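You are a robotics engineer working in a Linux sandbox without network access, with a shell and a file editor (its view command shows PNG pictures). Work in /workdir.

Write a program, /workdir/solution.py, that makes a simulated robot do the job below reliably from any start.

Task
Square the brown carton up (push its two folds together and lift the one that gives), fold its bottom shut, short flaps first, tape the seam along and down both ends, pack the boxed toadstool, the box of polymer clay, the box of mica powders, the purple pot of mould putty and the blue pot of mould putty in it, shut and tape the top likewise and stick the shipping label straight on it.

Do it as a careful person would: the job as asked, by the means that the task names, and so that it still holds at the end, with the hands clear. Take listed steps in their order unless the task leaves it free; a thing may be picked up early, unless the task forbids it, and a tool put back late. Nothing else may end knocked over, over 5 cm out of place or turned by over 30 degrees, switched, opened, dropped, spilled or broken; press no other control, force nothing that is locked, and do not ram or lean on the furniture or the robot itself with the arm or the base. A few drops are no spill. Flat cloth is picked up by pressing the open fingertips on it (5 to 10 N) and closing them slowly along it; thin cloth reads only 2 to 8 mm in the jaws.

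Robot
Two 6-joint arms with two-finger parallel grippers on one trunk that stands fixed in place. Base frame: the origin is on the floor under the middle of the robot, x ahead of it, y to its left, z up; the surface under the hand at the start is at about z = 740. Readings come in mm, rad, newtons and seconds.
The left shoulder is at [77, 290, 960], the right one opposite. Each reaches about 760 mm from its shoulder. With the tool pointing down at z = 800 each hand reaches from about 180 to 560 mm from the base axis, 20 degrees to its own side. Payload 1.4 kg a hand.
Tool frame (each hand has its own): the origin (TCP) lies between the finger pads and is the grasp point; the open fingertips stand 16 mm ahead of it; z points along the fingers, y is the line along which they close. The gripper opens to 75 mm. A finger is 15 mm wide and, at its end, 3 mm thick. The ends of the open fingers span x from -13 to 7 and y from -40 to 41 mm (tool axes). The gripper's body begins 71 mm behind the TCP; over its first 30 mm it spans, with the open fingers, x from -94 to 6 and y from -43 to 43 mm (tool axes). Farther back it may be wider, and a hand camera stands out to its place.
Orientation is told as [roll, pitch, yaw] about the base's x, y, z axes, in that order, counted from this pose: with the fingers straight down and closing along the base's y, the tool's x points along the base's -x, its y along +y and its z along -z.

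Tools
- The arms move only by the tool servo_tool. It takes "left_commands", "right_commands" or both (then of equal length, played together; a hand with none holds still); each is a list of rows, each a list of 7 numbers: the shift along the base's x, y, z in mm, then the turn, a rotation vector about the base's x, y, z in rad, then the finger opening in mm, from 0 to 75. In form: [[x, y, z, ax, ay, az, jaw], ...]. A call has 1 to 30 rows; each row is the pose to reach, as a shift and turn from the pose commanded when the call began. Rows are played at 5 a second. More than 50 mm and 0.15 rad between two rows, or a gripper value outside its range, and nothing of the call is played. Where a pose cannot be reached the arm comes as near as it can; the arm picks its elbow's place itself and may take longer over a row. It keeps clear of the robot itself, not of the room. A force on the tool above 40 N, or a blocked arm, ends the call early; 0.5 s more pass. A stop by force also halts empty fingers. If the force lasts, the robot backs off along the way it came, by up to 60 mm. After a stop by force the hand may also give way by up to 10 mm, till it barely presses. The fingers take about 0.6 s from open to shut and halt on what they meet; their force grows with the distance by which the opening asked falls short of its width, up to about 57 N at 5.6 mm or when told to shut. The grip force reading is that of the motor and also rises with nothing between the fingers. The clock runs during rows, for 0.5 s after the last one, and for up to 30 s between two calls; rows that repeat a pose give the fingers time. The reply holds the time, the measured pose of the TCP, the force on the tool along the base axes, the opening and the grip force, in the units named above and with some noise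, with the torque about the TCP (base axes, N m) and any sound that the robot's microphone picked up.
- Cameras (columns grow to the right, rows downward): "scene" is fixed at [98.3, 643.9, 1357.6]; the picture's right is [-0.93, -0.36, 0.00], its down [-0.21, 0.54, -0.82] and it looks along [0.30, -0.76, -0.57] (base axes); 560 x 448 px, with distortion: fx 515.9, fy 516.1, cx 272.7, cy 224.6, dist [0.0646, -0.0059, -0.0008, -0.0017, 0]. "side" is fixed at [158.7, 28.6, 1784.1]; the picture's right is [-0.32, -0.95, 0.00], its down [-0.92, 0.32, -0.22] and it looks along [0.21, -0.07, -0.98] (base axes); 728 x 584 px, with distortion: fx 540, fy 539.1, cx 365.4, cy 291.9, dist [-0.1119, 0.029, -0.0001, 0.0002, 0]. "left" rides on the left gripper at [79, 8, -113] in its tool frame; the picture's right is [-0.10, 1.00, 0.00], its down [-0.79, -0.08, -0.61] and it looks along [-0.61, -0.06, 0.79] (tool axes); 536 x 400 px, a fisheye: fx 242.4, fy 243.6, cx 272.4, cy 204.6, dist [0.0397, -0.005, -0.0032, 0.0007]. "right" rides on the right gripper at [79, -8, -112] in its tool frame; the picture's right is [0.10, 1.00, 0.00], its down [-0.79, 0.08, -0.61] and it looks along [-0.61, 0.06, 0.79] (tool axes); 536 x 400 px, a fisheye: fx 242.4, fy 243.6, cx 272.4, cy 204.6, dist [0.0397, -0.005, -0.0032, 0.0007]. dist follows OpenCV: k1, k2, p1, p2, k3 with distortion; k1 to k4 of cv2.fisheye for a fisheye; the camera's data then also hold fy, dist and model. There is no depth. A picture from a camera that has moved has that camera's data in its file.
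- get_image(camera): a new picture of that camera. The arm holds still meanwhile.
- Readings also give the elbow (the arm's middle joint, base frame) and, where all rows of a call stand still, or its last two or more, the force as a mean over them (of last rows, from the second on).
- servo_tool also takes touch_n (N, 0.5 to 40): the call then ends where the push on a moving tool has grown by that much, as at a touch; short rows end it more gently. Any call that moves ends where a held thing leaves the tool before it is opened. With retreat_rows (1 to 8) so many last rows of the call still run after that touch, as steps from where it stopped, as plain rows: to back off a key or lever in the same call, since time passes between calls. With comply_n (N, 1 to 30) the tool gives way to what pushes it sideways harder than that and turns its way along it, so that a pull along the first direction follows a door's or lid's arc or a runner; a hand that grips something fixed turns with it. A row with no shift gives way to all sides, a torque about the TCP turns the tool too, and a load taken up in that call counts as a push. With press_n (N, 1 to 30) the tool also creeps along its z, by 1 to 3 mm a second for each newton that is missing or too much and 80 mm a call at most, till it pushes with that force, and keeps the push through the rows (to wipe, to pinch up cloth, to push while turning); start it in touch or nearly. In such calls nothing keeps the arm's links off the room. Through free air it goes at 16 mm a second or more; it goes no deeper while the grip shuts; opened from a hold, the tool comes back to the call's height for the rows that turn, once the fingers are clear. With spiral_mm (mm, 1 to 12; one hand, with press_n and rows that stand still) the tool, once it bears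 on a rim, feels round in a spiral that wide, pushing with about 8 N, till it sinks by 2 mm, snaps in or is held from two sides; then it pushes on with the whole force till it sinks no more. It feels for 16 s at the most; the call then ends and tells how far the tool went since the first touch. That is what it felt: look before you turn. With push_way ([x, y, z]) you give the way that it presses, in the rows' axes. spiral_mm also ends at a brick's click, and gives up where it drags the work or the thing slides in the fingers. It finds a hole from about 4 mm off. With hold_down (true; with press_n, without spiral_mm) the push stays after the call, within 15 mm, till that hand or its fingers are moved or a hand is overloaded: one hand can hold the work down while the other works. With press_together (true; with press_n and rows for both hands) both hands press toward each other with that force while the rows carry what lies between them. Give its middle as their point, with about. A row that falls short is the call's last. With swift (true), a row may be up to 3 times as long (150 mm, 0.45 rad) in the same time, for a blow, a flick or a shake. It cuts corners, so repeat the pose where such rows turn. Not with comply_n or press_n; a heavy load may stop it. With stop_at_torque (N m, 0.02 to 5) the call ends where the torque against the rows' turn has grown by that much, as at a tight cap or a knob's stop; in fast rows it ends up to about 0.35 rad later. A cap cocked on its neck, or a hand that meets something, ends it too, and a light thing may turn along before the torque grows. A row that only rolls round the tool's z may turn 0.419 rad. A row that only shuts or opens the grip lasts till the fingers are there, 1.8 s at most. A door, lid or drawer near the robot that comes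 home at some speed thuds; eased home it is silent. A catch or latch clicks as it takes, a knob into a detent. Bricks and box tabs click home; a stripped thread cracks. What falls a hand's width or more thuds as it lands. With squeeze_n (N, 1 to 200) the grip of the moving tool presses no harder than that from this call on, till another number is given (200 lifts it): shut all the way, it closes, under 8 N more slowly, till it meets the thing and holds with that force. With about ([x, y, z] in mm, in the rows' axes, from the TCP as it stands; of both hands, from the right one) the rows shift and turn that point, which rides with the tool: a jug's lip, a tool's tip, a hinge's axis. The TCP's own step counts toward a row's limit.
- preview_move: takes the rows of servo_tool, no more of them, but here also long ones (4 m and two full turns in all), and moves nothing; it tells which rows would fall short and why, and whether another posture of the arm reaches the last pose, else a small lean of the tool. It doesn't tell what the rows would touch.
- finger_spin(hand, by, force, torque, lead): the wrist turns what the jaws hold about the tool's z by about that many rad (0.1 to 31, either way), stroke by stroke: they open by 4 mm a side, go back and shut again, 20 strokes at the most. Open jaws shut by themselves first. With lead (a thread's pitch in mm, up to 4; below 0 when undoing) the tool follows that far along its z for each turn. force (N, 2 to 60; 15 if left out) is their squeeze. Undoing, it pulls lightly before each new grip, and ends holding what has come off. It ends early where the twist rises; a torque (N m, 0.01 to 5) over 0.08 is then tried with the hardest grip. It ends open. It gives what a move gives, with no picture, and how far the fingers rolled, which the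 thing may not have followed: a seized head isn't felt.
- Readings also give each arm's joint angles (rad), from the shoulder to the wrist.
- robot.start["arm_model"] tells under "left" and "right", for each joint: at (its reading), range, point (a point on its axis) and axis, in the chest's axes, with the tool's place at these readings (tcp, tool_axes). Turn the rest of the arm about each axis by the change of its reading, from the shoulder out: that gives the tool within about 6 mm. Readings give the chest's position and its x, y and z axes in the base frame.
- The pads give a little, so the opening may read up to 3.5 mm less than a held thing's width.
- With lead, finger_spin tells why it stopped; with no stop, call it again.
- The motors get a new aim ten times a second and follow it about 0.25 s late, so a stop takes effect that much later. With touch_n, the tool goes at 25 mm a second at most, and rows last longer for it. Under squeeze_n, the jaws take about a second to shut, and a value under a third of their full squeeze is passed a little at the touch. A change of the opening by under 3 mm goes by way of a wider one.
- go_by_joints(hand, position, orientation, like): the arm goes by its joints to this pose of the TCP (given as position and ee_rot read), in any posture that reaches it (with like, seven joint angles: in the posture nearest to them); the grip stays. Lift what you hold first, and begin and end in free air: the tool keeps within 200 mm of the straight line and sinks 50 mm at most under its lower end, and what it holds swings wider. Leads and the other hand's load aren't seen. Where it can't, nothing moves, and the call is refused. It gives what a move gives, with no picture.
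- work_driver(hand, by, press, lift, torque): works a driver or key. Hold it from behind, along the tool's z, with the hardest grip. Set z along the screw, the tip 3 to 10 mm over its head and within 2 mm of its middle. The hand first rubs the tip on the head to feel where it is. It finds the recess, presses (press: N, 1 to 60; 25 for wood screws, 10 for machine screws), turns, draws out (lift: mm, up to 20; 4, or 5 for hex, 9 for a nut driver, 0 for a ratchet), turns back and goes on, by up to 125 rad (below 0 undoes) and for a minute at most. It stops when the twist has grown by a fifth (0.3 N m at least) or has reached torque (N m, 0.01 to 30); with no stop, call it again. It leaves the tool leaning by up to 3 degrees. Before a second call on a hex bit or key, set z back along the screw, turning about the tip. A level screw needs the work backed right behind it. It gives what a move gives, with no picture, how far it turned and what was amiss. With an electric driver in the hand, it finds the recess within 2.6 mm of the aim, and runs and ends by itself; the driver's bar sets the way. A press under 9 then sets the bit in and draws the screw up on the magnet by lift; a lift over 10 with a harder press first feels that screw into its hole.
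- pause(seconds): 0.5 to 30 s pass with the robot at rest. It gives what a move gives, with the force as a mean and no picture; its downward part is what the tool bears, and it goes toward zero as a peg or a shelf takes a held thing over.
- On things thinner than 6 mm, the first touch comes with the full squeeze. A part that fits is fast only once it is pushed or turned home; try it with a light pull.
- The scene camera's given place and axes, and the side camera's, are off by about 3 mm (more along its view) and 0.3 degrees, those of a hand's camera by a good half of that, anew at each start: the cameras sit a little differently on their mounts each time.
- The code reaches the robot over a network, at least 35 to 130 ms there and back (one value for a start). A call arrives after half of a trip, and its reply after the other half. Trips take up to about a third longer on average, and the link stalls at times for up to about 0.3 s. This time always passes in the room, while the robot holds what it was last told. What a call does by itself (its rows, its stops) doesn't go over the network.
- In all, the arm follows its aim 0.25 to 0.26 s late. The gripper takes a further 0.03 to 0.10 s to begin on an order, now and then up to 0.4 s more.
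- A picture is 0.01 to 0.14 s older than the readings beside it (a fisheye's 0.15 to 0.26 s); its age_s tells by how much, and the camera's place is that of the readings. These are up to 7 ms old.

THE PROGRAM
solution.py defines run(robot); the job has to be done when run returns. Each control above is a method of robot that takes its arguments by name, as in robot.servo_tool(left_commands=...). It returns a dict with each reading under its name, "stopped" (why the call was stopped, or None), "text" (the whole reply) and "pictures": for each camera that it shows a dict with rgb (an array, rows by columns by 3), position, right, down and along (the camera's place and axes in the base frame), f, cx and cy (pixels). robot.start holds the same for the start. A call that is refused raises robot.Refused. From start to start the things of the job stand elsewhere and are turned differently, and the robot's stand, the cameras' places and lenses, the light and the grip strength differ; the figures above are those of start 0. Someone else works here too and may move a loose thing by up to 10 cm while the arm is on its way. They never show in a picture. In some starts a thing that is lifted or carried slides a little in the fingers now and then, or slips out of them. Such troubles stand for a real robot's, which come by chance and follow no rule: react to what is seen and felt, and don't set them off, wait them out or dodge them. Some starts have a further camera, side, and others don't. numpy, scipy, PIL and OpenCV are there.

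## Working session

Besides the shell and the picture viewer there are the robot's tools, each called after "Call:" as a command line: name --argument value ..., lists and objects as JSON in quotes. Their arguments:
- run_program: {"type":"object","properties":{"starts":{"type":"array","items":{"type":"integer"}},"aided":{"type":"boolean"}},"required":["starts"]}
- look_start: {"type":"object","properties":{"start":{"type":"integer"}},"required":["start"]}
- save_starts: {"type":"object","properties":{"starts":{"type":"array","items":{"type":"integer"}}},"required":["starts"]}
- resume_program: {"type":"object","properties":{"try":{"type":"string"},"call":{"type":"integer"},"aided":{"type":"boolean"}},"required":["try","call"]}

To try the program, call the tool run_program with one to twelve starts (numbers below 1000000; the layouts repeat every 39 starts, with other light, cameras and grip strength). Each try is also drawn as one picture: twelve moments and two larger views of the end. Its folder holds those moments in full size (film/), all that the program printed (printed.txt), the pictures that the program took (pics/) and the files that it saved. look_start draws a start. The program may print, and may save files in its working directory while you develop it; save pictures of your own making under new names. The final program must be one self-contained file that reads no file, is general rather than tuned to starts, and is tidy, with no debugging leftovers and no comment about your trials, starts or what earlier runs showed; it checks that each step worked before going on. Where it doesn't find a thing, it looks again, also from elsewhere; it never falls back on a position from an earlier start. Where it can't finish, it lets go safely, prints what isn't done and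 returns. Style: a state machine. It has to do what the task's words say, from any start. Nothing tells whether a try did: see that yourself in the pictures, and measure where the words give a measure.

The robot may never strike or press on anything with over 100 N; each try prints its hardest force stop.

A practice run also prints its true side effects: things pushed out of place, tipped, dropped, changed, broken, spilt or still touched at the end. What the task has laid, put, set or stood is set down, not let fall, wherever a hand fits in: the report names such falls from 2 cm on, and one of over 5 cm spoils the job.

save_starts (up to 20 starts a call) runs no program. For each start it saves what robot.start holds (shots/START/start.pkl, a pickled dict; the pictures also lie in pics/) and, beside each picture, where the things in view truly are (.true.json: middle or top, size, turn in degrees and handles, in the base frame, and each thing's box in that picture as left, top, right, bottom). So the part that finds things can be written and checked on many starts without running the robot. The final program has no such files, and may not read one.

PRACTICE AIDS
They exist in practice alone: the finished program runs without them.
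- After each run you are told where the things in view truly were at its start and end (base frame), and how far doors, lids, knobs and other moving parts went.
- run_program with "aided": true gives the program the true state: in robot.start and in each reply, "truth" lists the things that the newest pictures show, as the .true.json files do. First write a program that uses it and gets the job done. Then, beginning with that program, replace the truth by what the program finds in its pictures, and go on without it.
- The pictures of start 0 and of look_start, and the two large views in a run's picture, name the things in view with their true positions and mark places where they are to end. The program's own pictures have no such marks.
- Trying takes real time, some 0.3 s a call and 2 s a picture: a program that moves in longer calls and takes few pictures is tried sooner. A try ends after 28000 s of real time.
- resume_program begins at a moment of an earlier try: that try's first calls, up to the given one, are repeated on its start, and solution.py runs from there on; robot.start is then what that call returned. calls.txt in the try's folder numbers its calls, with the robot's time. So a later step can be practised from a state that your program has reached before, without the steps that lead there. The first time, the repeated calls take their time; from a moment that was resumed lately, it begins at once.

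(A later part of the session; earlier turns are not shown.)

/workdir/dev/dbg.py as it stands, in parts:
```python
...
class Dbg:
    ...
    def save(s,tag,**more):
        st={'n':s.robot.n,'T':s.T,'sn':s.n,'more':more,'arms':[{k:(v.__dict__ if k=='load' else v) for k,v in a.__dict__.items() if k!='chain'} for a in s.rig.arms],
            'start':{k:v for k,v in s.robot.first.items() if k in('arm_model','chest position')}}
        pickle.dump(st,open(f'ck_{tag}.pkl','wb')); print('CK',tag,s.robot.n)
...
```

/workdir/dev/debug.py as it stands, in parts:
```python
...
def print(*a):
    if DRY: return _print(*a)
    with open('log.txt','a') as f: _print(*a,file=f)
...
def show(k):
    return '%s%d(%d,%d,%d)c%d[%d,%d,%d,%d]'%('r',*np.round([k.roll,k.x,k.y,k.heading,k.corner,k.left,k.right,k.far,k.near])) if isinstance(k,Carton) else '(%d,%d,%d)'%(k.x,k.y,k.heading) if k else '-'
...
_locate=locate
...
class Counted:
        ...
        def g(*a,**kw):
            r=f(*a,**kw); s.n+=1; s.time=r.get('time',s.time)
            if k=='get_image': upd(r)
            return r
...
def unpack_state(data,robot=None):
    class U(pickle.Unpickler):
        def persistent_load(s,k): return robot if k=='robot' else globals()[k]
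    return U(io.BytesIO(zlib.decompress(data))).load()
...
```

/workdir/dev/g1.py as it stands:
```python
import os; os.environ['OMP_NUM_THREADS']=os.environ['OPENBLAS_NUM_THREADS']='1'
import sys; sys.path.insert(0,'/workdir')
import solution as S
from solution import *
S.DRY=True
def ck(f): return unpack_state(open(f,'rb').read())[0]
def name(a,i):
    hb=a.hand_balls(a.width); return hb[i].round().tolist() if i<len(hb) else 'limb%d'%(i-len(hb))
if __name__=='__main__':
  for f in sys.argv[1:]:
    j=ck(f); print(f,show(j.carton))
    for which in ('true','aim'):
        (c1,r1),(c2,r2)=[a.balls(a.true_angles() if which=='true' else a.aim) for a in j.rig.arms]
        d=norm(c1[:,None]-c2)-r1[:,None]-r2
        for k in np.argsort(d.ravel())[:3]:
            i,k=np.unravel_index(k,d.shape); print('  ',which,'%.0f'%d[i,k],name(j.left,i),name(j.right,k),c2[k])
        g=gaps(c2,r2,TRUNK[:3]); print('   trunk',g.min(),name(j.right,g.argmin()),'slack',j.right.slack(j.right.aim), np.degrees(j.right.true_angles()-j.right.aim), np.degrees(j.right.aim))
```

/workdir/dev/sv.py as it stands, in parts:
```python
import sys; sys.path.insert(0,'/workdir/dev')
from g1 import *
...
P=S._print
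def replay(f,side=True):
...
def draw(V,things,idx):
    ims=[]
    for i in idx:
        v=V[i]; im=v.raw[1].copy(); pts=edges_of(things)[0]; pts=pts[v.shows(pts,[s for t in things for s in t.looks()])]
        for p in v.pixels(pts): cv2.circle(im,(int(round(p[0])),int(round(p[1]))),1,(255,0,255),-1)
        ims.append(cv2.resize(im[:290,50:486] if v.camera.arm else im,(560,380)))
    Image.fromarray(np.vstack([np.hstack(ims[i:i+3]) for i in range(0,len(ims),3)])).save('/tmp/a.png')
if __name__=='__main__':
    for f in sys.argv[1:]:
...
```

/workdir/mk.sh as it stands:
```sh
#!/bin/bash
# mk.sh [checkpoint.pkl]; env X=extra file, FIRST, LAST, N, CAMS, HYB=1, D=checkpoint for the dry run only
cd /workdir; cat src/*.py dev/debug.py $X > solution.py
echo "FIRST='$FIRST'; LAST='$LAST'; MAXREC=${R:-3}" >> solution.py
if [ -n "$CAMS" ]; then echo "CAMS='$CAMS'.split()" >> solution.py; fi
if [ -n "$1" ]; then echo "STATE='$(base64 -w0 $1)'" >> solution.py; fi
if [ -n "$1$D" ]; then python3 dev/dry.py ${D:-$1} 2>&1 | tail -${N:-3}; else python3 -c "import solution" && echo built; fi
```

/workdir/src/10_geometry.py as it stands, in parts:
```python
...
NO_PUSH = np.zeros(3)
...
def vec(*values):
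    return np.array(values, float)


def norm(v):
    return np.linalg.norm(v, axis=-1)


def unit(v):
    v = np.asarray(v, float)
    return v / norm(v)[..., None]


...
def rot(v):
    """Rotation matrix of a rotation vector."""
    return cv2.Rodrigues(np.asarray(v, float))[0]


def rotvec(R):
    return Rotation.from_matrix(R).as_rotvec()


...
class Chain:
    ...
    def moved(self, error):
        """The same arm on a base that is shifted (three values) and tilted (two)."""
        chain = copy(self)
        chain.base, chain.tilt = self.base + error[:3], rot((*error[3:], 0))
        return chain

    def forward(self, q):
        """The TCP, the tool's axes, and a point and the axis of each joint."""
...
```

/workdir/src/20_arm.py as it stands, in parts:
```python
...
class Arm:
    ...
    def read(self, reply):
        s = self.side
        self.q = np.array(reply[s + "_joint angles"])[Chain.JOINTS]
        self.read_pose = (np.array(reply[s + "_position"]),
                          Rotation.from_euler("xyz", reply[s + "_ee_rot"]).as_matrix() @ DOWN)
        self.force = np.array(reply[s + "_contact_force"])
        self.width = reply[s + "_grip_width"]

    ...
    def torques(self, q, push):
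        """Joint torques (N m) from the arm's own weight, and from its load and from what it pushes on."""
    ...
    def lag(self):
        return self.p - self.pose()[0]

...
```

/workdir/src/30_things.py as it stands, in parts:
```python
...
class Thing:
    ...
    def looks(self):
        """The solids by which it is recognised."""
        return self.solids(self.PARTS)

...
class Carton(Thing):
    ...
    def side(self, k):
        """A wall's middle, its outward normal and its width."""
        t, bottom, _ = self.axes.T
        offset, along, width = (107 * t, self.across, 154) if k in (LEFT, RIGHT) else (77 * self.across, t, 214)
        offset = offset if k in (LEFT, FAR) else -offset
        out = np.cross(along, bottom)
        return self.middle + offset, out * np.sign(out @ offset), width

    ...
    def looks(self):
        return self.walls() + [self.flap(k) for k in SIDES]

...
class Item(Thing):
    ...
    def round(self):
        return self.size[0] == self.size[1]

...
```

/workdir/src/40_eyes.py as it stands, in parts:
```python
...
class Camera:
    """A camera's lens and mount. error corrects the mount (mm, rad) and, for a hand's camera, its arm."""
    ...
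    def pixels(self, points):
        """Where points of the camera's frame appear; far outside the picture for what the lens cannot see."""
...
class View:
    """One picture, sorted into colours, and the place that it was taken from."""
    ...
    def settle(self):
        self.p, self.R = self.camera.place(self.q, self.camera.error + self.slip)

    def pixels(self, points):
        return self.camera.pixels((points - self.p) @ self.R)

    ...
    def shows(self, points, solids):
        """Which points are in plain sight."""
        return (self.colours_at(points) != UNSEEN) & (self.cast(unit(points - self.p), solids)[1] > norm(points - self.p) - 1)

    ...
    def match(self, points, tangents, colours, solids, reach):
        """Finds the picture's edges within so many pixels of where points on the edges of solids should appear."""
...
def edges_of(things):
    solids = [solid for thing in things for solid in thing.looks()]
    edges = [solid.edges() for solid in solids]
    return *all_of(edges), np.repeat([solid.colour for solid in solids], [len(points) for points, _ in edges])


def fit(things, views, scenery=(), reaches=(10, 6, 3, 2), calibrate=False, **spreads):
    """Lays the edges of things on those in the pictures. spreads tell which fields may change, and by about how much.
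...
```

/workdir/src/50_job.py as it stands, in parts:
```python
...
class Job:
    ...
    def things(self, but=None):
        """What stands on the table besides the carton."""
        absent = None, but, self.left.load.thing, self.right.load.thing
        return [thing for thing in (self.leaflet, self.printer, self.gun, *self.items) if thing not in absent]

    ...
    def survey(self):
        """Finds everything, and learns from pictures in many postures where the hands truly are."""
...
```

```bash
cd /workdir && sed -n '1,/^def fit/p' src/40_eyes.py
```

```text
# ---------------------------------------------------------------- seeing

# Typical tints: the logarithms of red and of blue over green, in light that gives the table the first teal.
TINTS = {DARK: [(0, 0), (0.03, -0.07), (-0.08, 0.06)], TEAL: [(-0.2, -0.04), (-0.15, -0.05)],
         BROWN: [(0.13, -0.23), (0.18, -0.3), (0.26, -0.42)], ORANGE: [(0.35, -0.7), (0.4, -0.62), (0.48, -0.9)],
         YELLOW: [(0.19, -1), (0.13, -0.7), (0.08, -0.5)], RED: [(0.8, -0.15), (0.45, -0.08)],
         GREEN: [(-0.5, -0.45), (-0.3, -0.28)], BLUE: [(-0.55, 0.4), (-0.3, 0.27)], PURPLE: [(0.32, 0.55), (0.17, 0.3)]}
Matches = namedtuple("Matches", "index pixels normals due")


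def sample(image, pixels, outside=0):
    """An image's values at pixels (rows, columns, 2)."""
    way = cv2.INTER_NEAREST if image.dtype == np.uint8 else cv2.INTER_LINEAR
    return cv2.remap(image, pixels.astype(np.float32), None, way, borderValue=outside)


class Camera:
    """A camera's lens and mount. error corrects the mount (mm, rad) and, for a hand's camera, its arm."""

    def __init__(self, name, picture, arm=None):
        self.name, self.arm = name, arm
        self.f, self.centre = vec(picture["f"], picture.get("fy", picture["f"])), vec(picture["cx"], picture["cy"])
        self.dist = np.r_[picture.get("dist", []), np.zeros(5)][:5]
        self.fisheye = picture.get("model") == "fisheye"
        self.light = vec(0, 0, 4.6)
        p = vec(*picture["position"])
        R = Rotation.from_matrix(np.column_stack([picture[k] for k in ("right", "down", "along")])).as_matrix()
        if arm:
            tcp, axes = arm.read_pose
            self.mount = axes.T @ (p - tcp), axes.T @ R
            self.spread = np.repeat((1.5, 0.003, 0.025, 0.045, 8, 0.012), (3, 3, 3, 3, 3, 2))
            self.jitter = np.repeat((0.2, 0.0003, 0.001, 0.0015, 1e-6, 1e-6), (3, 3, 3, 3, 3, 2))
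        else:
            self.mount = p, R
            self.spread, self.jitter = np.repeat((3, 0.005), 3), np.repeat((0.2, 0.0003), 3)
        self.error = np.zeros(len(self.spread))
        self.shape = picture["rgb"].shape[1::-1]
        self.grid = self.rays(np.mgrid[1.5:self.shape[0]:4, 1.5:self.shape[1]:4].T)

    def place(self, q, error):
        """The camera's place and axes for joint angles without their offsets."""
        p, R = self.mount
        p, R = p + R @ error[:3], R @ rot(error[3:6])
        if self.arm:
            tcp, axes = self.arm.nominal.moved(error[12:]).forward(q + error[6:12])[:2]
            return tcp + axes @ p, axes @ R
        return p, R

    def pixels(self, points):
        """Where points of the camera's frame appear; far outside the picture for what the lens cannot see."""
        k, r = self.dist, norm(points[..., :2])[..., None] + 1e-9
        angle = np.arctan2(r, points[..., 2:])
        if self.fisheye:
            flat = points[..., :2] / r * angle * np.polyval(np.r_[k[3::-1], 1], angle ** 2)
        else:
            flat = points[..., :2] / r * np.tan(np.minimum(angle, 1))
            square = (flat ** 2).sum(-1, keepdims=True)
            flat = flat * (np.polyval((k[4], k[1], k[0], 1), square) + 2 * flat @ k[3:1:-1, None]) + square * k[3:1:-1]
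        return np.where(angle < (1.4 if self.fisheye else 0.95), flat * self.f + self.centre, -1e4)

    def rays(self, pixels):
        flat = ((pixels - self.centre) / self.f).reshape(-1, 1, 2)
        if self.fisheye:
            flat = cv2.fisheye.undistortPoints(flat, LEVEL, self.dist[:4])
        else:
            flat = cv2.undistortPoints(flat, LEVEL, self.dist)
        return unit(np.insert(flat.reshape(pixels.shape), 2, 1, -1))


class View:
    """One picture, sorted into colours, and the place that it was taken from."""

    def __init__(self, camera, rgb, q, balls):
        self.camera, self.q, self.slip = camera, q, np.zeros(len(camera.error))
        self.settle()
        self.rgb = cv2.GaussianBlur(np.float32(rgb), (0, 0), 0.8) + 8
        red, green, blue = np.moveaxis(np.log(self.rgb), -1, 0)
        tint = np.dstack([red - green, blue - green, (red + green + blue) / 3])
        table = tint[(norm(tint[..., :2] - camera.light[:2] - TINTS[TEAL][0]) < 0.1) & (tint[..., 2] > 3.9)]
        if len(table) > 3000:
            camera.light = np.median(table, 0) - (*TINTS[TEAL][0], 0)
        red, blue, bright = np.moveaxis(tint - np.float32(camera.light), -1, 0)
        self.warmth = red - blue
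        self.colours = np.uint8(np.argmin([np.min([(red - r) ** 2 + (blue - b) ** 2 for r, b in tints], 0)
                                           for tints in TINTS.values()], 0))
        self.colours[(self.colours == DARK) & (bright > -0.15)] = WHITE
        centres, radii = (balls[0] - self.p) @ self.R, balls[1] + 8
        apart = norm(centres) > radii + 25
        arms = (camera.grid @ centres[apart].T > np.sqrt(norm(centres[apart]) ** 2 - radii[apart] ** 2)).any(-1)
        arms, rim = (cv2.resize(np.uint8(mask), camera.shape) > 0 for mask in (arms, camera.grid[..., 2] < 0.5))
        arms = cv2.erode(np.uint8(arms & np.isin(self.colours, (DARK, WHITE))), np.ones((3, 3)))
        self.colours[rim | (cv2.dilate(arms, np.ones((7, 7))) > 0)] = UNSEEN

    def settle(self):
        self.p, self.R = self.camera.place(self.q, self.camera.error + self.slip)

    def pixels(self, points):
        return self.camera.pixels((points - self.p) @ self.R)

    def colours_at(self, points):
        return sample(self.colours, self.pixels(points.reshape(-1, *points.shape[-2:])), UNSEEN).reshape(points.shape[:-1])

    def sway(self):
        """How each of the camera's errors shifts and turns it."""
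        error = self.camera.error + self.slip
        moved = [self.camera.place(self.q, error + step) for step in 1e-4 * np.eye(len(error))]
        return 1e4 * np.array([np.r_[p - self.p, (R @ self.R.T)[(2, 0, 1), (1, 2, 0)]] for p, R in moved]).T

    def cast(self, rays, solids):
        """The colour that each ray should meet, and how far away."""
        depths = np.array([solid.entry(self.p, rays) for solid in solids] + [np.full(len(rays), 1e5)])
        return np.array([solid.colour for solid in solids] + [UNSEEN])[depths.argmin(0)], depths.min(0)

    def shows(self, points, solids):
        """Which points are in plain sight."""
        return (self.colours_at(points) != UNSEEN) & (self.cast(unit(points - self.p), solids)[1] > norm(points - self.p) - 1)

    def contrast(self, points, tangents):
        """From 0 to 1, how plainly the picture has an edge at each point in that direction."""
        pixels = self.pixels(points)
        along = unit(self.pixels(points + tangents) - pixels + 1e-9)[:, None]
        steps = np.linspace(-2, 2, 5)[:, None]
        patch = np.log([sample(self.rgb, pixels[:, None] + 2 * s * along + steps * along[..., ::-1] * (1, -1), 1).sum(-1)
                        for s in steps])
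        return np.tanh(np.maximum(np.ptp(patch.mean(0), axis=1) - np.ptp(patch.mean(2), axis=0), 0) / 0.12)

    def match(self, points, tangents, colours, solids, reach):
        """Finds the picture's edges within so many pixels of where points on the edges of solids should appear."""
        pixels = self.pixels(points)
        along = self.pixels(points + tangents) - pixels
        index = np.flatnonzero(self.shows(points, solids) & (norm(along) > 0.15))
        if not len(index):
            return Matches(index, pixels[index], pixels[index], 0)
        pixels, along, own = pixels[index], unit(along[index]), colours[index]
        normals = along[:, ::-1] * (1, -1)

        def expected(aside):
            return self.cast(self.camera.rays(pixels + aside * normals) @ self.R.T, solids)[0]

        back, front = expected(-0.3), expected(0.3)
        normals[front == own] *= -1
        outer = np.where(front == own, back, front)
        against_floor = (own == BROWN) & (expected(4) == UNSEEN) & (reach > 4)
        border = ((back == own) != (front == own)) & (expected(2) != own) & (expected(4) != own) & ~against_floor
        steps = np.arange(-reach - 4, reach + 5)
        line = pixels[:, None] + steps[:, None] * normals[:, None]
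        seen = sample(self.colours, line, UNSEEN)
        profile = sum(sample(self.rgb, line + s * along[:, None]) for s in (-1.5, 0, 1.5)) / 3
        slope = norm(np.gradient(profile, axis=1))[:, 3:-3]
        inside = (seen[:, :-6] == own[:, None]) | (seen[:, 1:-5] == own[:, None])
        beyond = seen[:, 6:]
        fits = inside & (beyond != own[:, None]) & (beyond != UNSEEN)
        worth = fits * np.sqrt(slope) * (1 + (beyond == outer[:, None])) / (1 + (steps[3:-3] / reach) ** 2 / 2)
        peak = (slope * (abs(steps[3:-3] - steps[3 + worth.argmax(1), None]) <= 2)).argmax(1)
        weights = slope * (abs(steps[3:-3] - steps[3 + peak, None]) <= 2)
        weights = np.maximum(weights - 0.5 * weights.max(1, keepdims=True), 1e-9)
        found = pixels + normals * (weights @ steps[3:-3] / weights.sum(1))[:, None]
        good = border & (worth.max(1) > 1.3) & (abs(steps[3 + peak]) <= reach)
        return Matches(index[good], found[good], normals[good], (border & (good | (outer != UNSEEN))).sum())


def search(thing, views, reach, turns, allowed=None):
    """The place within reach, and the turn, at which a thing's colours agree best with the pictures."""
    step, turned = 4.0, [replace(thing, heading=thing.heading + angle) for angle in turns]
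    corners = np.concatenate([solid.corners() for solid in thing.bulk()]) - (thing.x, thing.y, 0)
    size, (low, high) = int(norm(corners[:, :2]).max() / step) + 4, np.percentile(corners[:, 2], (0, 100))
    near, wide = (np.insert(step * np.mgrid[-n:n + 1, -n:n + 1].T + (thing.x, thing.y), 2, 0, -1)
                  for n in (size, size + int(reach / step)))
    scores = 0
    for level in np.linspace(high - 1, low + 1, min(4, 1 + int((high - low) / 20))):
        seen = np.array([view.colours_at(wide + level * Z) for view in views])
        for colour in {solid.colour for solid in thing.bulk()}:
            votes = np.full(UNSEEN + 1, -1, np.float32)
            votes[[DARK, WHITE, UNSEEN, colour]] = -0.2, -0.1, 0, 1
            evidence, masks = np.float32((votes[seen].sum(0) - 0.3) / ((seen != UNSEEN).sum(0) + 1)), []
            for pose in turned:
                own = np.float32(gaps(near + level * Z, 0, [solid for solid in pose.bulk() if solid.colour == colour]) < 3)
                masks.append(own - 0.5 * (cv2.dilate(own, np.ones((7, 7))) - cv2.dilate(own, np.ones((3, 3)))))
            scores = scores + np.array([cv2.matchTemplate(evidence, mask, cv2.TM_CCORR) for mask in masks])
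    places = wide[size:-size, size:-size]
    if allowed:
        scores[:, ~allowed(places)] = -np.inf
    k, i, j = np.unravel_index(scores.argmax(), scores.shape)
    return replace(turned[k], x=places[i, j, 0], y=places[i, j, 1])


def edges_of(things):
    solids = [solid for thing in things for solid in thing.looks()]
    edges = [solid.edges() for solid in solids]
    return *all_of(edges), np.repeat([solid.colour for solid in solids], [len(points) for points, _ in edges])


def fit(things, views, scenery=(), reaches=(10, 6, 3, 2), calibrate=False, **spreads):
```

```bash
cd /workdir && ./mk.sh && cat > dev/rl.py <<'E'
import sys; sys.path.insert(0,'/workdir/dev')
from sv import *
def load(f,errors=None):
    d=unpack_state(open(f,'rb').read()); V=[]
    for cam,rgb,q,balls in d['views']:
        if errors: cam.error=errors[cam.name]
        V.append(View(cam,rgb,q,balls))
    return d,V
def again(d,V,share=.35):
    S.SUPPORT.clear(); g=S._locate([d['guess']],V,d['scenery'],share,**d['k']); return g,S.SUPPORT[0]
if __name__=='__main__':
    run=sys.argv[1]; old=ck(f'runs/{run}/survey.pkl'); job,V,ok,things=replay(f'runs/{run}/survey.pkl')
    for n,c in job.eyes.cameras.items(): P(n,old.eyes.cameras[n].error/c.spread,'\n     ',c.error/c.spread)
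    P([(t.name[-8:],show(t)) for t in job.things()])
    for n in sys.argv[2:]:
        for e in (None,{k:c.error for k,c in job.eyes.cameras.items()}):
            d,V=load(f'runs/{run}/v{n}.pkl',e); g,s=again(d,V,0.1); P(n,d['guess'].name,show(d['guess']),show(d['got']),'->',show(g),g and '%.0f'%(g.level-d['guess'].level),s,[(v.camera.name,show(again(d,[v],0.1)[0])) for v in V])
E
python3 dev/rl.py 088_start35 061 071 091 093 103 159 178 2>&1 | cut -c1-230
```

```text
built
scene [-0.1 -0.2 -0.1 -0.5  0.   0.4] 
      [-0.1 -0.2 -0.1 -0.5 -0.   0.5]
right [ 1.1 -0.5 -0.6 -1.3 -0.  -0.3  0.1 -0.   0.2  2.5  0.2  0.9  3.1  0.2 -0.9 -0.8 -0.8] 
      [ 1.2 -0.5 -0.6 -1.3 -0.  -0.3  0.1 -0.   0.2  2.5  0.2  0.9  3.1  0.2 -0.9 -0.8 -0.9]
left [ 0.3  0.3  0.4 -0.5  0.5  0.4 -0.2 -0.1 -0.1  0.2 -0.4 -0.7 -0.2  0.3 -0.1  0.6 -0.8] 
      [ 0.3  0.3  0.4 -0.5  0.5  0.4 -0.2 -0.1 -0.1  0.2 -0.4 -0.7 -0.2  0.2 -0.1  0.6 -0.8]
side [-0.6  0.7 -1.  -0.7 -1.   0.3] 
      [-0.6  0.7 -1.  -0.6 -1.   0.3]
[('', '(724,22,0)'), (' printer', '(571,-382,0)'), ('tape gun', '(400,-462,6)'), ('mer clay', '(488,205,85)'), ('oadstool', '(410,158,76)'), (' powders', '(567,129,68)'), ('ld putty', '(241,100,0)'), ('ld putty', '(331,215,0)')]
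061 box of polymer clay (488,206,85) - -> (492,211,99) 0 28/66/11% [('scene', '(488,206,85)'), ('right', '(498,216,85)'), ('side', '-')]
061 box of polymer clay (488,206,85) - -> - None 24/66/12% [('scene', '(489,206,85)'), ('right', '(499,216,85)'), ('side', '-')]
071 box of polymer clay (488,205,84) (498,215,85) -> (498,215,85) 0 48/73/15% [('scene', '(488,206,85)'), ('right', '(498,215,85)'), ('side', '-')]
071 box of polymer clay (488,205,84) (498,215,85) -> (498,215,85) 0 47/73/15% [('scene', '(489,206,85)'), ('right', '(498,215,85)'), ('side', '-')]
091 box of polymer clay (488,206,84) (497,213,85) -> (497,213,85) 0 45/70/7% [('scene', '(488,206,85)'), ('right', '(497,213,85)'), ('side', '-')]
091 box of polymer clay (488,206,84) (497,213,85) -> (497,213,85) 0 45/71/8% [('scene', '(489,206,85)'), ('right', '(497,212,85)'), ('side', '-')]
093 box of polymer clay (508,-136,0) (511,-133,-5) -> (511,-133,-5) -10 38/43/12% [('scene', '(510,-131,-3)'), ('right', '-'), ('side', '-')]
093 box of polymer clay (508,-136,0) (511,-133,-5) -> (512,-133,-5) -10 37/43/12% [('scene', '(510,-131,-3)'), ('right', '-'), ('side', '-')]
103 box of mica powders (564,128,66) - -> - None 19/64/34% [('scene', '(561,129,61)'), ('right', '-'), ('side', '-')]
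103 box of mica powders (564,128,66) - -> - None 19/65/34% [('scene', '(562,129,61)'), ('right', '-'), ('side', '-')]
159 label printer (571,-382,0) (570,-382,0) -> (570,-382,0) 0 234/245/0% [('scene', '(571,-381,0)'), ('right', '(569,-381,0)'), ('side', '(571,-381,0)')]
159 label printer (571,-382,0) (570,-382,0) -> (571,-382,0) 0 235/245/0% [('scene', '(571,-381,0)'), ('right', '(569,-382,0)'), ('side', '(571,-382,0)')]
178 label (444,-82,0) (444,-79,-1) -> (444,-79,-1) -9 159/175/2% [('scene', '(446,-79,0)'), ('right', '(446,-84,0)'), ('left', '(444,-80,-2)'), ('side', '(442,-80,-1)')]
178 label (444,-82,0) (444,-79,-1) -> (445,-79,-1) -9 162/175/2% [('scene', '(446,-79,0)'), ('right', '(446,-84,0)'), ('left', '(444,-80,-2)'), ('side', '(442,-80,-1)')]
```

```bash
cd /workdir && cat > /tmp/q2.py <<'E'
import sys,glob; sys.path.insert(0,'/workdir/dev')
from g1 import *
A=[]
for f in sorted(glob.glob('runs/08[578]_start*/survey.pkl')):
    j=ck(f); row=[]
    for s in('left','right'):
        e=j.eyes.cameras[s].error; v=np.r_[np.degrees(e[6:12]),e[12:15],np.degrees(e[15:])]; A.append(v); row.append(' '.join('%4.1f'%x for x in v[:6])+' |'+' '.join('%3d'%round(x) for x in v[6:9])+' |'+' '.join('%4.1f'%x for x in v[9:]))
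    print(f[14:16].strip('/').rjust(2),' || '.join(row))
A=np.array(A); print(A[::2].mean(0),A[1::2].mean(0),A.std(0)); print(np.round(np.corrcoef(A.T),1))
E
python3 /tmp/q2.py
```

```text
 0  0.9 -0.0 -0.0  2.0  1.8 -1.8 |  8  -3  -3 | 0.1 -0.7 || -0.5 -0.1  0.2  0.8 -0.5  5.9 |  2  -4  -4 | 0.2 -0.7
10 -0.7  0.1 -0.5  3.9 -1.5  3.2 |  9   2  -2 | 0.1 -0.2 || -1.0  0.0 -0.2  1.1 -3.6  0.9 |  0  -6  -3 |-0.2 -0.5
12 -0.3 -0.4 -0.2 -1.2 -1.1 -1.5 | -5   4   0 | 0.4 -0.2 ||  0.9 -0.6 -0.1  3.3  2.8  0.2 | 14   7  -4 | 0.1 -0.1
15 -0.1  0.1 -0.8  2.9 -0.2 -2.1 |  7   1  -1 | 0.2 -0.2 || -0.4 -0.5  0.5  1.3 -0.2 -0.4 |  5   4  -1 | 0.0 -0.4
17 -0.3 -0.0 -0.1  1.2 -0.6  0.3 |  7   4   1 | 0.3 -0.4 ||  0.0 -0.9  0.2 -1.6  0.8  3.4 | -4   6  -1 | 0.1  0.1
 2  0.2 -0.4 -0.1 -3.0  0.6 -0.3 | -8   3   2 | 0.4 -0.4 ||  0.3  0.0 -0.5 -0.5  1.0  2.1 |  1   3  -3 | 0.2 -0.6
 3  0.1 -0.4  0.1 -1.1  0.0  0.2 | -6   5   0 | 0.2 -0.4 || -0.5  0.1  0.1  1.3 -2.1  6.0 |  3  -2  -3 |-0.0 -0.9
 4  0.2 -0.0 -0.3 -1.7  0.8  2.4 | -7   0   1 | 0.3 -0.5 || -0.4 -0.1 -0.0 -0.5 -1.5  0.6 | -2  -1  -1 | 0.0 -0.5
 5  0.4  0.1 -0.6  1.5  0.3  0.7 |  7   2  -1 | 0.2 -0.5 || -0.1 -0.1  0.4 -1.1  0.2 -4.5 | -2   5  -1 | 0.0 -0.9
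 6  0.6 -0.1  0.3 -0.9  1.5  1.9 | -7  -4   0 | 0.3 -0.9 || -0.5 -0.2  0.1  2.2 -0.8  0.9 |  3  -4  -2 |-0.0 -0.4
 7 -0.4 -0.2 -0.6 -2.9 -2.5 -1.4 |-14   4   2 | 0.3 -0.1 || -0.0 -0.3 -0.3  5.7  1.1 -1.9 | 19   4  -6 |-0.3 -0.3
 8  0.1 -0.1 -0.2 -1.0  0.1  0.6 | -7   0   0 | 0.3 -0.6 || -0.2 -0.5 -0.1 -1.1 -0.6 -0.4 | -6   1   0 |-0.0 -0.2
20 -0.1 -0.3 -0.3  5.3  0.6  3.0 | 15  -3  -4 |-0.4 -0.1 ||  0.3  0.5  0.3 -0.0  1.1 -3.1 |  0   0  -1 | 0.2 -1.1
21  0.3  0.1 -0.2 -0.8  0.5 -0.4 | -7   6   2 | 0.2 -0.5 ||  0.2 -0.0 -0.1  2.4  1.4  0.9 |  5   7  -3 | 0.2 -0.5
22 -1.1  0.0  0.2  2.4 -3.6 -0.3 |  9   5   0 | 0.5 -0.4 || -0.4 -0.1  0.1 -1.3 -0.9 -3.4 | -6   5  -2 | 0.1 -1.0
23  0.3 -0.1 -0.5 -3.2  0.5  1.5 |-11   1   2 |-0.0 -0.3 ||  0.1 -0.3  0.1 -5.7  0.6 -3.2 |-18   4   2 | 0.1 -0.2
24 -0.4  0.4 -0.1 -0.3 -2.0 -3.8 | -3   5   0 | 0.5 -1.1 || -0.3  0.4 -0.1  5.3 -0.2 -3.6 | 19  10  -7 | 0.0 -0.9
25 -0.2  0.1 -0.0 -1.6 -0.8  0.6 | -6   2   2 | 0.2 -0.7 || -0.1 -0.0 -0.2  1.4 -0.0  2.6 |  5   1  -4 | 0.1 -0.8
26 -0.3 -0.1  0.1 -5.3 -1.1 -2.0 |-18   7   5 | 0.2 -0.4 ||  0.3 -0.1  0.7  2.9  1.0 -0.3 | 18   7  -2 | 0.0 -0.8
27 -0.8  0.2 -0.2  2.4 -3.4 -1.5 |  6   8  -2 | 0.4 -0.8 ||  0.1 -0.5  0.3 -0.3  0.1  1.7 | -2   4  -1 | 0.2 -0.3
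28 -0.0 -0.1 -0.8 -3.7  0.0  0.5 |-19   5   2 |-0.0 -0.1 ||  0.1 -0.1  0.7  0.9  0.1  0.8 |  6   4  -1 | 0.1 -0.7
30  0.3 -0.1 -0.0 -2.3  0.3  0.5 | -4   3   3 | 0.1 -0.4 || -0.1  0.3 -0.1  1.6 -0.0  0.1 |  9   1  -3 |-0.0 -0.9
31  0.4  0.1  0.4 -0.3  1.4 -2.2 |  2   0   2 | 0.4 -0.9 ||  0.1  0.3 -0.1  0.7  0.6  3.5 |  4   3  -2 | 0.1 -0.8
32 -0.1 -0.5  0.2  0.4 -0.6  0.3 |  3   3  -1 | 0.2 -0.3 ||  0.6  0.1  0.8 -0.9  3.1 -4.6 | -1   9   2 | 0.2 -0.8
33 -0.4 -0.0  0.3 -2.9 -2.2  1.2 |-11   3   3 | 0.5 -0.8 ||  0.2 -0.0 -0.1  4.1  0.9 -0.9 | 14   2  -4 |-0.1 -0.5
35 -0.3 -0.1 -0.2  0.5 -1.2 -1.8 | -1   2   0 | 0.4 -0.5 ||  0.2 -0.1  0.2  6.5  0.4  2.4 | 25   2  -7 |-0.6 -0.6
37 -0.8  0.3 -0.0 -1.9 -3.0  2.4 | -2   6   2 | 0.2 -0.8 ||  0.0  0.2 -0.2 -3.5 -0.9  0.9 | -9  -2   0 |-0.3 -0.8
38 -0.0  0.0  0.1  0.1 -0.3  4.1 |  2   6   2 | 0.3 -0.7 || -0.6 -0.3  0.5 -0.9 -1.5 -2.6 | -1   6   0 | 0.1 -0.5
45  0.2  0.2  0.1 -1.0  1.5  1.8 | -5   3   3 | 0.3 -0.7 || -0.2 -0.3  0.1  2.2 -0.8  0.8 |  9   4  -2 | 0.1 -0.4
46 -0.4 -0.5 -0.5 -2.7 -2.5 -1.3 |-10   7   2 | 0.4  0.1 ||  0.1 -0.5 -0.6  6.1  1.1 -2.1 | 22   8  -7 |-0.3 -0.2
54 -0.1 -0.2 -0.5  2.9 -0.2 -1.8 |  6  -4  -2 | 0.3 -0.4 || -0.3 -0.5  0.3  1.4 -0.1 -0.5 |  4   0  -1 | 0.2 -0.3
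56 -0.5 -0.1 -0.1  1.2 -0.7  0.3 |  3   3   0 | 0.3 -0.4 ||  0.2 -0.8  0.2 -1.6  0.8  3.4 | -8   4   0 | 0.1  0.1
68 -0.3  0.1 -0.2  0.8 -0.9 -0.1 | -2   2   1 | 0.2 -0.5 || -0.7  0.1 -0.4  2.2 -1.3 -0.6 |  1   2  -1 |-0.0 -0.4
[-0.1 -0.  -0.2 -0.3 -0.6  0.1 -2.1  2.7  0.7  0.3 -0.5] [-0.1 -0.1  0.1  1.   0.1  0.2  3.9  2.8 -2.3  0.  -0.5] [0.4 0.3 0.3 2.6 1.4 2.3 9.3 3.4 2.5 0.2 0.3]
[[ 1.  -0.1  0.1 -0.   0.9 -0.   0.   0.  -0.  -0.1 -0. ]
 [-0.1  1.  -0.1  0.1 -0.2 -0.1  0.1 -0.1  0.1  0.1 -0.8]
 [ 0.1 -0.1  1.  -0.1  0.2 -0.1  0.   0.1  0.1  0.  -0.4]
 [-0.   0.1 -0.1  1.   0.1  0.   1.  -0.1 -0.8 -0.4 -0. ]
 [ 0.9 -0.2  0.2  0.1  1.  -0.   0.2  0.1 -0.2 -0.2  0. ]
 [-0.  -0.1 -0.1  0.  -0.   1.   0.  -0.4 -0.1 -0.1  0.1]
 [ 0.   0.1  0.   1.   0.2  0.   1.   0.  -0.8 -0.4 -0.1]
 [ 0.  -0.1  0.1 -0.1  0.1 -0.4  0.   1.   0.1  0.2  0.1]
 [-0.   0.1  0.1 -0.8 -0.2 -0.1 -0.8  0.1  1.   0.6  0.1]
 [-0.1  0.1  0.  -0.4 -0.2 -0.1 -0.4  0.2  0.6  1.  -0.1]
 [-0.  -0.8 -0.4 -0.   0.   0.1 -0.1  0.1  0.1 -0.1  1. ]]
```

```bash
cd /workdir && cat > /tmp/q3.py <<'E'
import sys,glob,re; sys.path.insert(0,'/workdir/dev')
from rl import *
out=[]
for run in sorted(glob.glob('runs/08[78]_start*')):
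    if not os.path.exists(run+'/survey.pkl'): continue
    j=ck(run+'/survey.pkl'); known={t.name:t for t in j.things()}; line=[]
    for l in open(run+'/log.txt'):
        m=re.match(r'(\d+) confirm (clay|toadstool|powders|purple|blue|printer)',l)
        if not m: continue
        d,V=load(f'{run}/v{int(m[1]):03d}.pkl'); t=known[d['guess'].name]
        if norm(t.origin-d['guess'].origin)>5: continue
        v=[v for v in V if v.camera.arm][0]; d['guess']=t
        (g,),s=fit([t],[v],d['scenery'],(20,10,6,3,2),level=10)
        a=v.camera.arm; q=v.q+v.camera.error[6:12]; rad=unit((t.origin-a.base)*vec(1,1,0)); e=g.origin-t.origin; ray=unit(t.origin+30*Z-v.p); e=e-(e@ray)*ray
        if s[0,0]>25 and s[0,0]>.6*s[0,1]:
            out.append((a.side[0],run[-2:],np.degrees(v.camera.error[9]),norm((t.origin-a.base)[:2]),np.degrees(q),e@rad,e@np.cross(Z,rad),e[2],norm(e),m[2]))
out.sort(key=lambda o:-o[8])
for o in out[:22]: P('%s %s d3 %4.1f r %d q %s  e %.0f %.0f %.0f |%.1f| %s'%(*o[:4],o[4].round().astype(int),*o[5:]))
P(len(out),np.percentile([o[8] for o in out],(50,75,90)))
E
python3 /tmp/q3.py
```

```text
r 35 d3  6.5 r 664 q [ 43  74  30  34  86 -26]  e 9 -4 9 |13.6| powders
r 35 d3  6.5 r 664 q [ 43  73  31  33  83 -29]  e 9 -5 7 |12.7| powders
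r 35 d3  6.5 r 662 q [ 48  74  32  33  68 -22]  e 7 -6 5 |10.6| clay
r 35 d3  6.5 r 662 q [ 48  72  32  34  68 -22]  e 7 -6 5 |10.4| clay
r 35 d3  6.5 r 662 q [ 48  73  31  34  69 -22]  e 7 -6 4 |10.0| clay
r 35 d3  6.5 r 662 q [ 48  71  35  32  69 -21]  e 6 -6 4 |9.1| clay
r 27 d3 -0.3 r 513 q [ 31  60  49  68  55 -86]  e 2 4 5 |6.1| toadstool
r 35 d3  6.5 r 582 q [ 69  64  39  61  92 -81]  e 4 -2 -0 |4.6| blue
r 26 d3  2.9 r 644 q [51 73 30 43 91  2]  e 3 0 3 |4.4| clay
r 45 d3  2.2 r 480 q [58 58 53 66 74 27]  e 3 1 2 |4.0| blue
r 46 d3  6.1 r 577 q [54 54 65 26 90  0]  e 2 1 3 |3.9| powders
l 46 d3 -2.7 r 537 q [ 24  67  38  64  51 -73]  e 3 1 0 |3.2| toadstool
r 45 d3  2.2 r 522 q [ 28  59  56  48  55 -37]  e 1 2 3 |3.2| powders
r 35 d3  6.5 r 517 q [ -7  27 157 -63 105  99]  e -2 -1 -2 |3.0| printer
r 68 d3  2.2 r 514 q [ 48  38 100   1  68 -23]  e -0 2 2 |2.8| clay
r 33 d3  4.1 r 533 q [52 45 82 18 92  3]  e 2 0 2 |2.7| powders
r 26 d3  2.9 r 568 q [52 64 41 66 85 97]  e 3 -0 0 |2.7| blue
l 38 d3  0.1 r 482 q [ 19  33 106   2  78  -2]  e -1 1 -2 |2.6| toadstool
r 54 d3  1.4 r 584 q [ 43  54  71  17  65 -28]  e 1 1 2 |2.6| clay
r 24 d3  5.3 r 550 q [ -6  35 148 -64 114 101]  e -1 0 -2 |2.5| printer
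l 23 d3 -3.2 r 221 q [ -9   5 146  29  40 -89]  e 2 -0 1 |2.4| toadstool
r 26 d3  2.9 r 591 q [ 39  64  43  50 110  40]  e 2 2 0 |2.4| toadstool
66 [1.5 2.7 5.3]
```

```bash
cd /workdir && cat > /tmp/q4.py <<'E'
import sys,glob,re; sys.path.insert(0,'/workdir/dev')
from rl import *
import sv
mode=sys.argv[1]
def place(self,q,error):
    p,R=self.mount; p,R=p+R@error[:3],R@rot(error[3:6])
    if self.arm:
        off=error[6:12].copy(); base=error[12:17].copy()
        if 'c' in mode: base[:3]+=off[3]*vec(206,0,-50); off[0]+=.28*off[4]
        if 'f' in mode:
            key=q.tobytes()
            if key not in TQ: TQ[key]=self.arm.FLEX*self.arm.torques(q,NO_PUSH)[0]
            off=off+TQ[key]*error[17]
        tcp,axes=self.arm.nominal.moved(base).forward(q+off)[:2]
        return tcp+axes@p,axes@R
    return p,R
TQ={}; Camera.place=place
def extra(c):
    if not c.arm: return {}
    s=np.repeat((1.5,.003,.01 if 'c' in mode else .025,.045,5 if 'c' in mode else 8,.012,.4),(3,3,3,3,3,2,1))
    return dict(spread=s,jitter=np.r_[c.jitter,1e-6],error=np.zeros(18))
sv.EXTRA=extra
for r in sys.argv[2:]:
    run=glob.glob(f'runs/08[78]_start{r}')[0]; j,_,ok,_=replay(run+'/survey.pkl'); known={t.name:t for t in j.things()}; E=[]
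    for l in open(run+'/log.txt'):
        m=re.match(r'(\d+) confirm (clay|toadstool|powders|purple|blue|printer)',l)
        if not m: continue
        d=unpack_state(open(f'{run}/v{int(m[1]):03d}.pkl','rb').read()); t=known[d['guess'].name]
        if norm(t.origin-d['guess'].origin)>12: continue
        cam,rgb,q,balls=[v for v in d['views'] if v[0].arm][0]; v=View(j.eyes.cameras[cam.name],rgb,q,balls)
        (g,),s=fit([t],[v],d['scenery'],(20,10,6,3,2),level=10)
        e=g.origin-t.origin; ray=unit(t.origin+30*Z-v.p); e=e-(e@ray)*ray
        if s[0,0]>25 and s[0,0]>.6*s[0,1]: E.append(norm(e))
    P(mode,r,np.array(E),'flex',[round(j.eyes.cameras[s].error[17],2) for s in('left','right')],(j.eyes.cameras['right'].error/j.eyes.cameras['right'].spread)[6:])
E
(python3 /tmp/q4.py c 35 46 26 27 45 > /tmp/o1.txt 2>&1 &); python3 /tmp/q4.py cf 35 46 26 27 45; sleep 5; cat /tmp/o1.txt
```

```text
Traceback (most recent call last):
  File "/tmp/q4.py", line 24, in <module>
    run=glob.glob(f'runs/08[78]_start{r}')[0]; j,_,ok,_=replay(run+'/survey.pkl'); known={t.name:t for t in j.things()}; E=[]
                                                        ~~~~~~^^^^^^^^^^^^^^^^^^^
  File "/workdir/dev/sv.py", line 17, in replay
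    try: Job.survey(job); ok=True
         ~~~~~~~~~~^^^^^
  File "/workdir/solution.py", line 1446, in survey
    arm.calibrate(self.eyes.cameras[arm.side].error[6:])
    ~~~~~~~~~~~~~^^^^^^^^^^^^^^^^^^^^^^^^^^^^^^^^^^^^^^^
  File "/workdir/solution.py", line 293, in calibrate
    self.offset, self.chain = error[:6], self.nominal.moved(error[6:])
                                         ~~~~~~~~~~~~~~~~~~^^^^^^^^^^^
  File "/workdir/solution.py", line 115, in moved
    chain.base, chain.tilt = self.base + error[:3], rot((*error[3:], 0))
                                                    ~~~^^^^^^^^^^^^^^^^^
  File "/workdir/solution.py", line 56, in rot
    return cv2.Rodrigues(np.asarray(v, float))[0]
           ~~~~~~~~~~~~~^^^^^^^^^^^^^^^^^^^^^^
cv2.error: OpenCV(4.12.0) /io/opencv/modules/calib3d/src/calibration_base.cpp:131: error: (-2:Unspecified error) in function 'void cv::Rodrigues(cv::InputArray, cv::OutputArray, cv::OutputArray)'
> Input matrix must be 1x3 or 3x1 for a rotation vector, or 3x3 for a rotation matrix:
>     '((srcSz == Size(3, 1) || srcSz == Size(1, 3)) && srccn == 1) || (srcSz == Size(1, 1) && srccn == 3) || (srcSz == Size(3, 3) && srccn == 1)'
> where
>     'srcSz' is [1 x 4]
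Traceback (most recent call last):
  File "/tmp/q4.py", line 24, in <module>
    run=glob.glob(f'runs/08[78]_start{r}')[0]; j,_,ok,_=replay(run+'/survey.pkl'); known={t.name:t for t in j.things()}; E=[]
                                                        ~~~~~~^^^^^^^^^^^^^^^^^^^
  File "/workdir/dev/sv.py", line 17, in replay
    try: Job.survey(job); ok=True
         ~~~~~~~~~~^^^^^
  File "/workdir/solution.py", line 1446, in survey
    arm.calibrate(self.eyes.cameras[arm.side].error[6:])
    ~~~~~~~~~~~~~^^^^^^^^^^^^^^^^^^^^^^^^^^^^^^^^^^^^^^^
  File "/workdir/solution.py", line 293, in calibrate
    self.offset, self.chain = error[:6], self.nominal.moved(error[6:])
                                         ~~~~~~~~~~~~~~~~~~^^^^^^^^^^^
  File "/workdir/solution.py", line 115, in moved
    chain.base, chain.tilt = self.base + error[:3], rot((*error[3:], 0))
                                                    ~~~^^^^^^^^^^^^^^^^^
  File "/workdir/solution.py", line 56, in rot
    return cv2.Rodrigues(np.asarray(v, float))[0]
           ~~~~~~~~~~~~~^^^^^^^^^^^^^^^^^^^^^^
cv2.error: OpenCV(4.12.0) /io/opencv/modules/calib3d/src/calibration_base.cpp:131: error: (-2:Unspecified error) in function 'void cv::Rodrigues(cv::InputArray, cv::OutputArray, cv::OutputArray)'
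> Input matrix must be 1x3 or 3x1 for a rotation vector, or 3x3 for a rotation matrix:
>     '((srcSz == Size(3, 1) || srcSz == Size(1, 3)) && srccn == 1) || (srcSz == Size(1, 1) && srccn == 3) || (srcSz == Size(3, 3) && srccn == 1)'
> where
>     'srcSz' is [1 x 4]
```

```bash
cd /workdir && sed -i 's/^TQ={}; /Arm.calibrate=lambda *a:0; TQ={}; /' /tmp/q4.py; (python3 /tmp/q4.py c 35 46 26 27 45 > /tmp/o1.txt 2>&1 &); python3 /tmp/q4.py cf 35 46 26 27 45 2>&1 | tail -6; sleep 5; tail -6 /tmp/o1.txt
```

```text
cf 35 [12.  11.5 10.4  1.3 15.  13.   3.   0.9] flex [np.float64(0.12), np.float64(-0.26)] [ 0.2  0.1  0.5  2.5  0.2  0.9  0.8  0.2 -0.3 -0.8 -0.8 -0.7]
cf 46 [3.3 3.6 2.2] flex [np.float64(0.18), np.float64(0.05)] [-0.2 -1.  -0.8  2.3  0.4 -0.8  0.5  1.  -0.4 -0.5 -0.2  0.1]
cf 26 [4.1 2.4 1.5 2.7 0.8] flex [np.float64(0.06), np.float64(-0.02)] [ 0.2 -0.1  1.   1.1  0.4 -0.1  1.2  0.9  0.  -0.  -1.2 -0. ]
cf 27 [5.8 1.4 0.6] flex [np.float64(0.07), np.float64(0.08)] [ 0.1 -0.8  0.4 -0.1  0.   0.6  0.2  0.4 -0.3  0.3 -0.5  0.2]
cf 45 [1.2 0.9 3.7 0.7] flex [np.float64(0.05), np.float64(0.19)] [-0.1 -0.7  0.2  0.9 -0.3  0.3  0.3  0.5 -0.   0.1 -0.6  0.5]
```

```bash
cd /workdir && sleep 20; cat /tmp/o1.txt; cat > /tmp/q5.py <<'E'
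import sys; sys.path.insert(0,'/workdir/dev')
from rl import *
ims=[]
for n in ('071','103','097'):
    d,V=load(f'runs/088_start35/v{n}.pkl'); v=[v for v in V if v.camera.arm][0]; things=[d['guess'],*d['scenery']]
    im=v.raw[1].copy(); pts=edges_of(things)[0]; pts=pts[v.shows(pts,[s for t in things for s in t.looks()])]
    for p in v.pixels(pts): cv2.circle(im,(int(round(p[0])),int(round(p[1]))),1,(255,0,255),-1)
    ims.append(im)
Image.fromarray(np.hstack(ims)).save('/tmp/a.png')
E
python3 /tmp/q5.py
```

```text
c 35 [10.8 10.6 10.1  9.3  1.3 13.7 11.9  4.7  2.9  0.8] flex [np.float64(0.0), np.float64(0.0)] [ 0.2 -0.1  0.4  2.5  0.2  0.9  0.9  0.2 -0.3 -0.8 -0.9  0. ]
c 46 [3.4 3.8 2.2] flex [np.float64(-0.0), np.float64(0.0)] [-0.2 -0.9 -0.8  2.3  0.4 -0.8  0.5  1.  -0.4 -0.5 -0.2  0. ]
c 26 [4.1 2.4 1.3 2.6 0.8] flex [np.float64(0.0), np.float64(0.0)] [ 0.2 -0.1  1.   1.1  0.4 -0.1  1.3  0.9  0.  -0.  -1.2  0. ]
c 27 [5.9 1.3 0.7] flex [np.float64(0.0), np.float64(0.0)] [ 0.1 -0.7  0.4 -0.1  0.   0.6  0.2  0.3 -0.3  0.3 -0.5  0. ]
c 45 [1.2 1.  4.1 0.9] flex [np.float64(0.0), np.float64(0.0)] [-0.1 -0.6  0.2  0.9 -0.3  0.3  0.3  0.5 -0.   0.1 -0.6  0. ]
```

View /tmp/a.png

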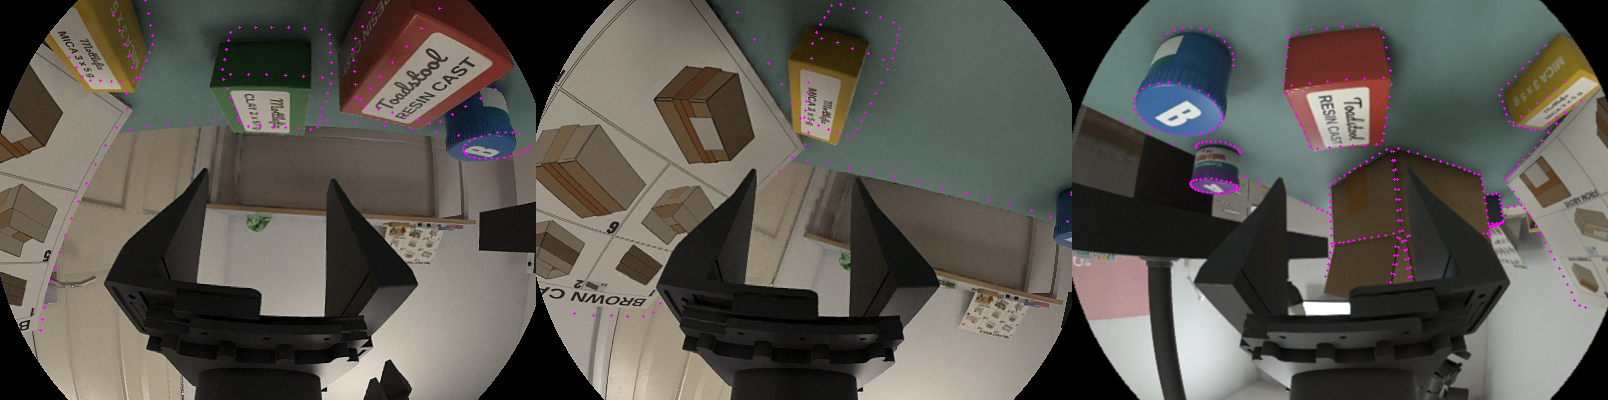

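```bash
cd /workdir && cat > /tmp/q6.py <<'E'
import sys; sys.path.insert(0,'/workdir/dev')
from rl import *
run='runs/088_start35'; j,V,ok,_=replay(run+'/survey.pkl'); cam=j.eyes.cameras['right']
P(np.degrees([v.q for v in V if v.camera is cam]).round().astype(int).tolist())
X_=[]
for n in (71,103):
    d=unpack_state(open(f'{run}/v{n:03d}.pkl','rb').read()); c,rgb,q,balls=[v for v in d['views'] if v[0].arm][0]; X_.append(View(cam,rgb,q,balls)); P(np.degrees(q),c.arm.way,c.arm.force,c.arm.lag(),c.arm.load.mass)
things=[j.table,j.leaflet,*j.items]
for v in X_:
    old=cam.jitter; cam.jitter=np.repeat((.2,.0003,1e-6,1e-6,15,.03),(3,3,3,3,3,2)); cam.jitter[6]=.03; p,R=v.p,v.R
    T=things if v is X_[0] else [t for t in things if 'clay' not in t.name and 'toad' not in t.name]
    s=fit(T,[v],(),(30,20,12,6,3,2),x=.1,y=.1,heading=.1)[1]; P('free',s,v.p-p,np.degrees(rotvec(v.R@R.T)),p); cam.jitter=old; v.slip*=0; v.settle()
P(cam.error/cam.spread)
T,s=fit([j.carton,j.printer,j.gun]+things,V+X_,(),(30,20,12,6,3,2),calibrate=True)
P(cam.error/cam.spread); P([int(100*a/b) for (a,b),v in zip(s,V+X_) if v.camera is cam]); P(np.array([(v.slip/cam.jitter)[6:12] for v in V+X_ if v.camera is cam]))
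E
python3 /tmp/q6.py
```

```text
[[-2, 1, 92, 79, 90, -2], [-40, -11, 106, 63, 73, -37], [0, -5, 137, 18, 66, -88], [25, 21, 104, 62, 97, -105], [64, 2, 148, 10, 145, -40], [58, 43, 83, 78, 132, 11], [45, -8, 126, 66, 136, 63], [-2, 23, 102, 47, 89, 100], [-44, 44, 80, 73, 46, 68], [-20, -16, 155, 8, 72, 94]]
[ 47.5  72.3  32.2  27.   68.1 -24.2] [ 1.  1. -1.  1. -1.  1.] [-4.9 -6.1  2. ] [-1.8 -1.  -7. ] 0.0
[ 43.1  73.8  29.3  27.5  85.3 -28.9] [ 1.  1. -1.  1. -1.  1.] [-10.6 -10.5   0.4] [-0.5 -2.7 -8.1] 0.0
free [[ 82 106]] [-9.3 -7.6 -0.4] [-0.3  0.   0.1] [467.3  77.6 848.1]
free [[61 70]] [-13.7 -10.6  -3.4] [ 0.2  0.  -0.2] [515.5  27.7 859.9]
[ 1.2 -0.5 -0.6 -1.3 -0.  -0.3  0.1 -0.   0.2  2.5  0.2  0.9  3.1  0.2 -0.9 -0.8 -0.9]
[ 1.1 -0.9 -0.5 -1.3 -0.1 -0.3  0.4  0.2 -0.1  2.6  0.1  1.1  3.  -0.  -0.8 -1.1 -1. ]
[83, 87, 92, 81, 86, 81, 79, 94, 88, 87, 38, 7]
[[-0.1 -0.1 -0.1 -0.1 -0.5  0.4]
 [-0.2  0.3  0.4  0.2  0.9 -0.2]
 [-0.3 -0.1 -0.2 -0.2  0.1  0. ]
 [ 0.8 -1.2 -0.9 -0.3 -1.6 -0.5]
 [-0.2  0.1  0.2  0.5  1.1 -0.6]
 [-0.8 -0.2 -0.3 -0.5  0.6  0.6]
 [ 0.2  0.2  0.2 -0.2 -0.8 -0.1]
 [ 0.  -1.1 -0.8 -0.   0.4 -0.5]
 [-0.1 -0.4 -0.5 -1.1 -0.3 -0.2]
 [-0.6  0.9  0.9  0.7  0.7  0.8]
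 [ 0.4  0.7  0.6  0.5 -0.2  0.1]
 [ 0.9  0.8  0.6  0.6 -0.4  0.2]]
```

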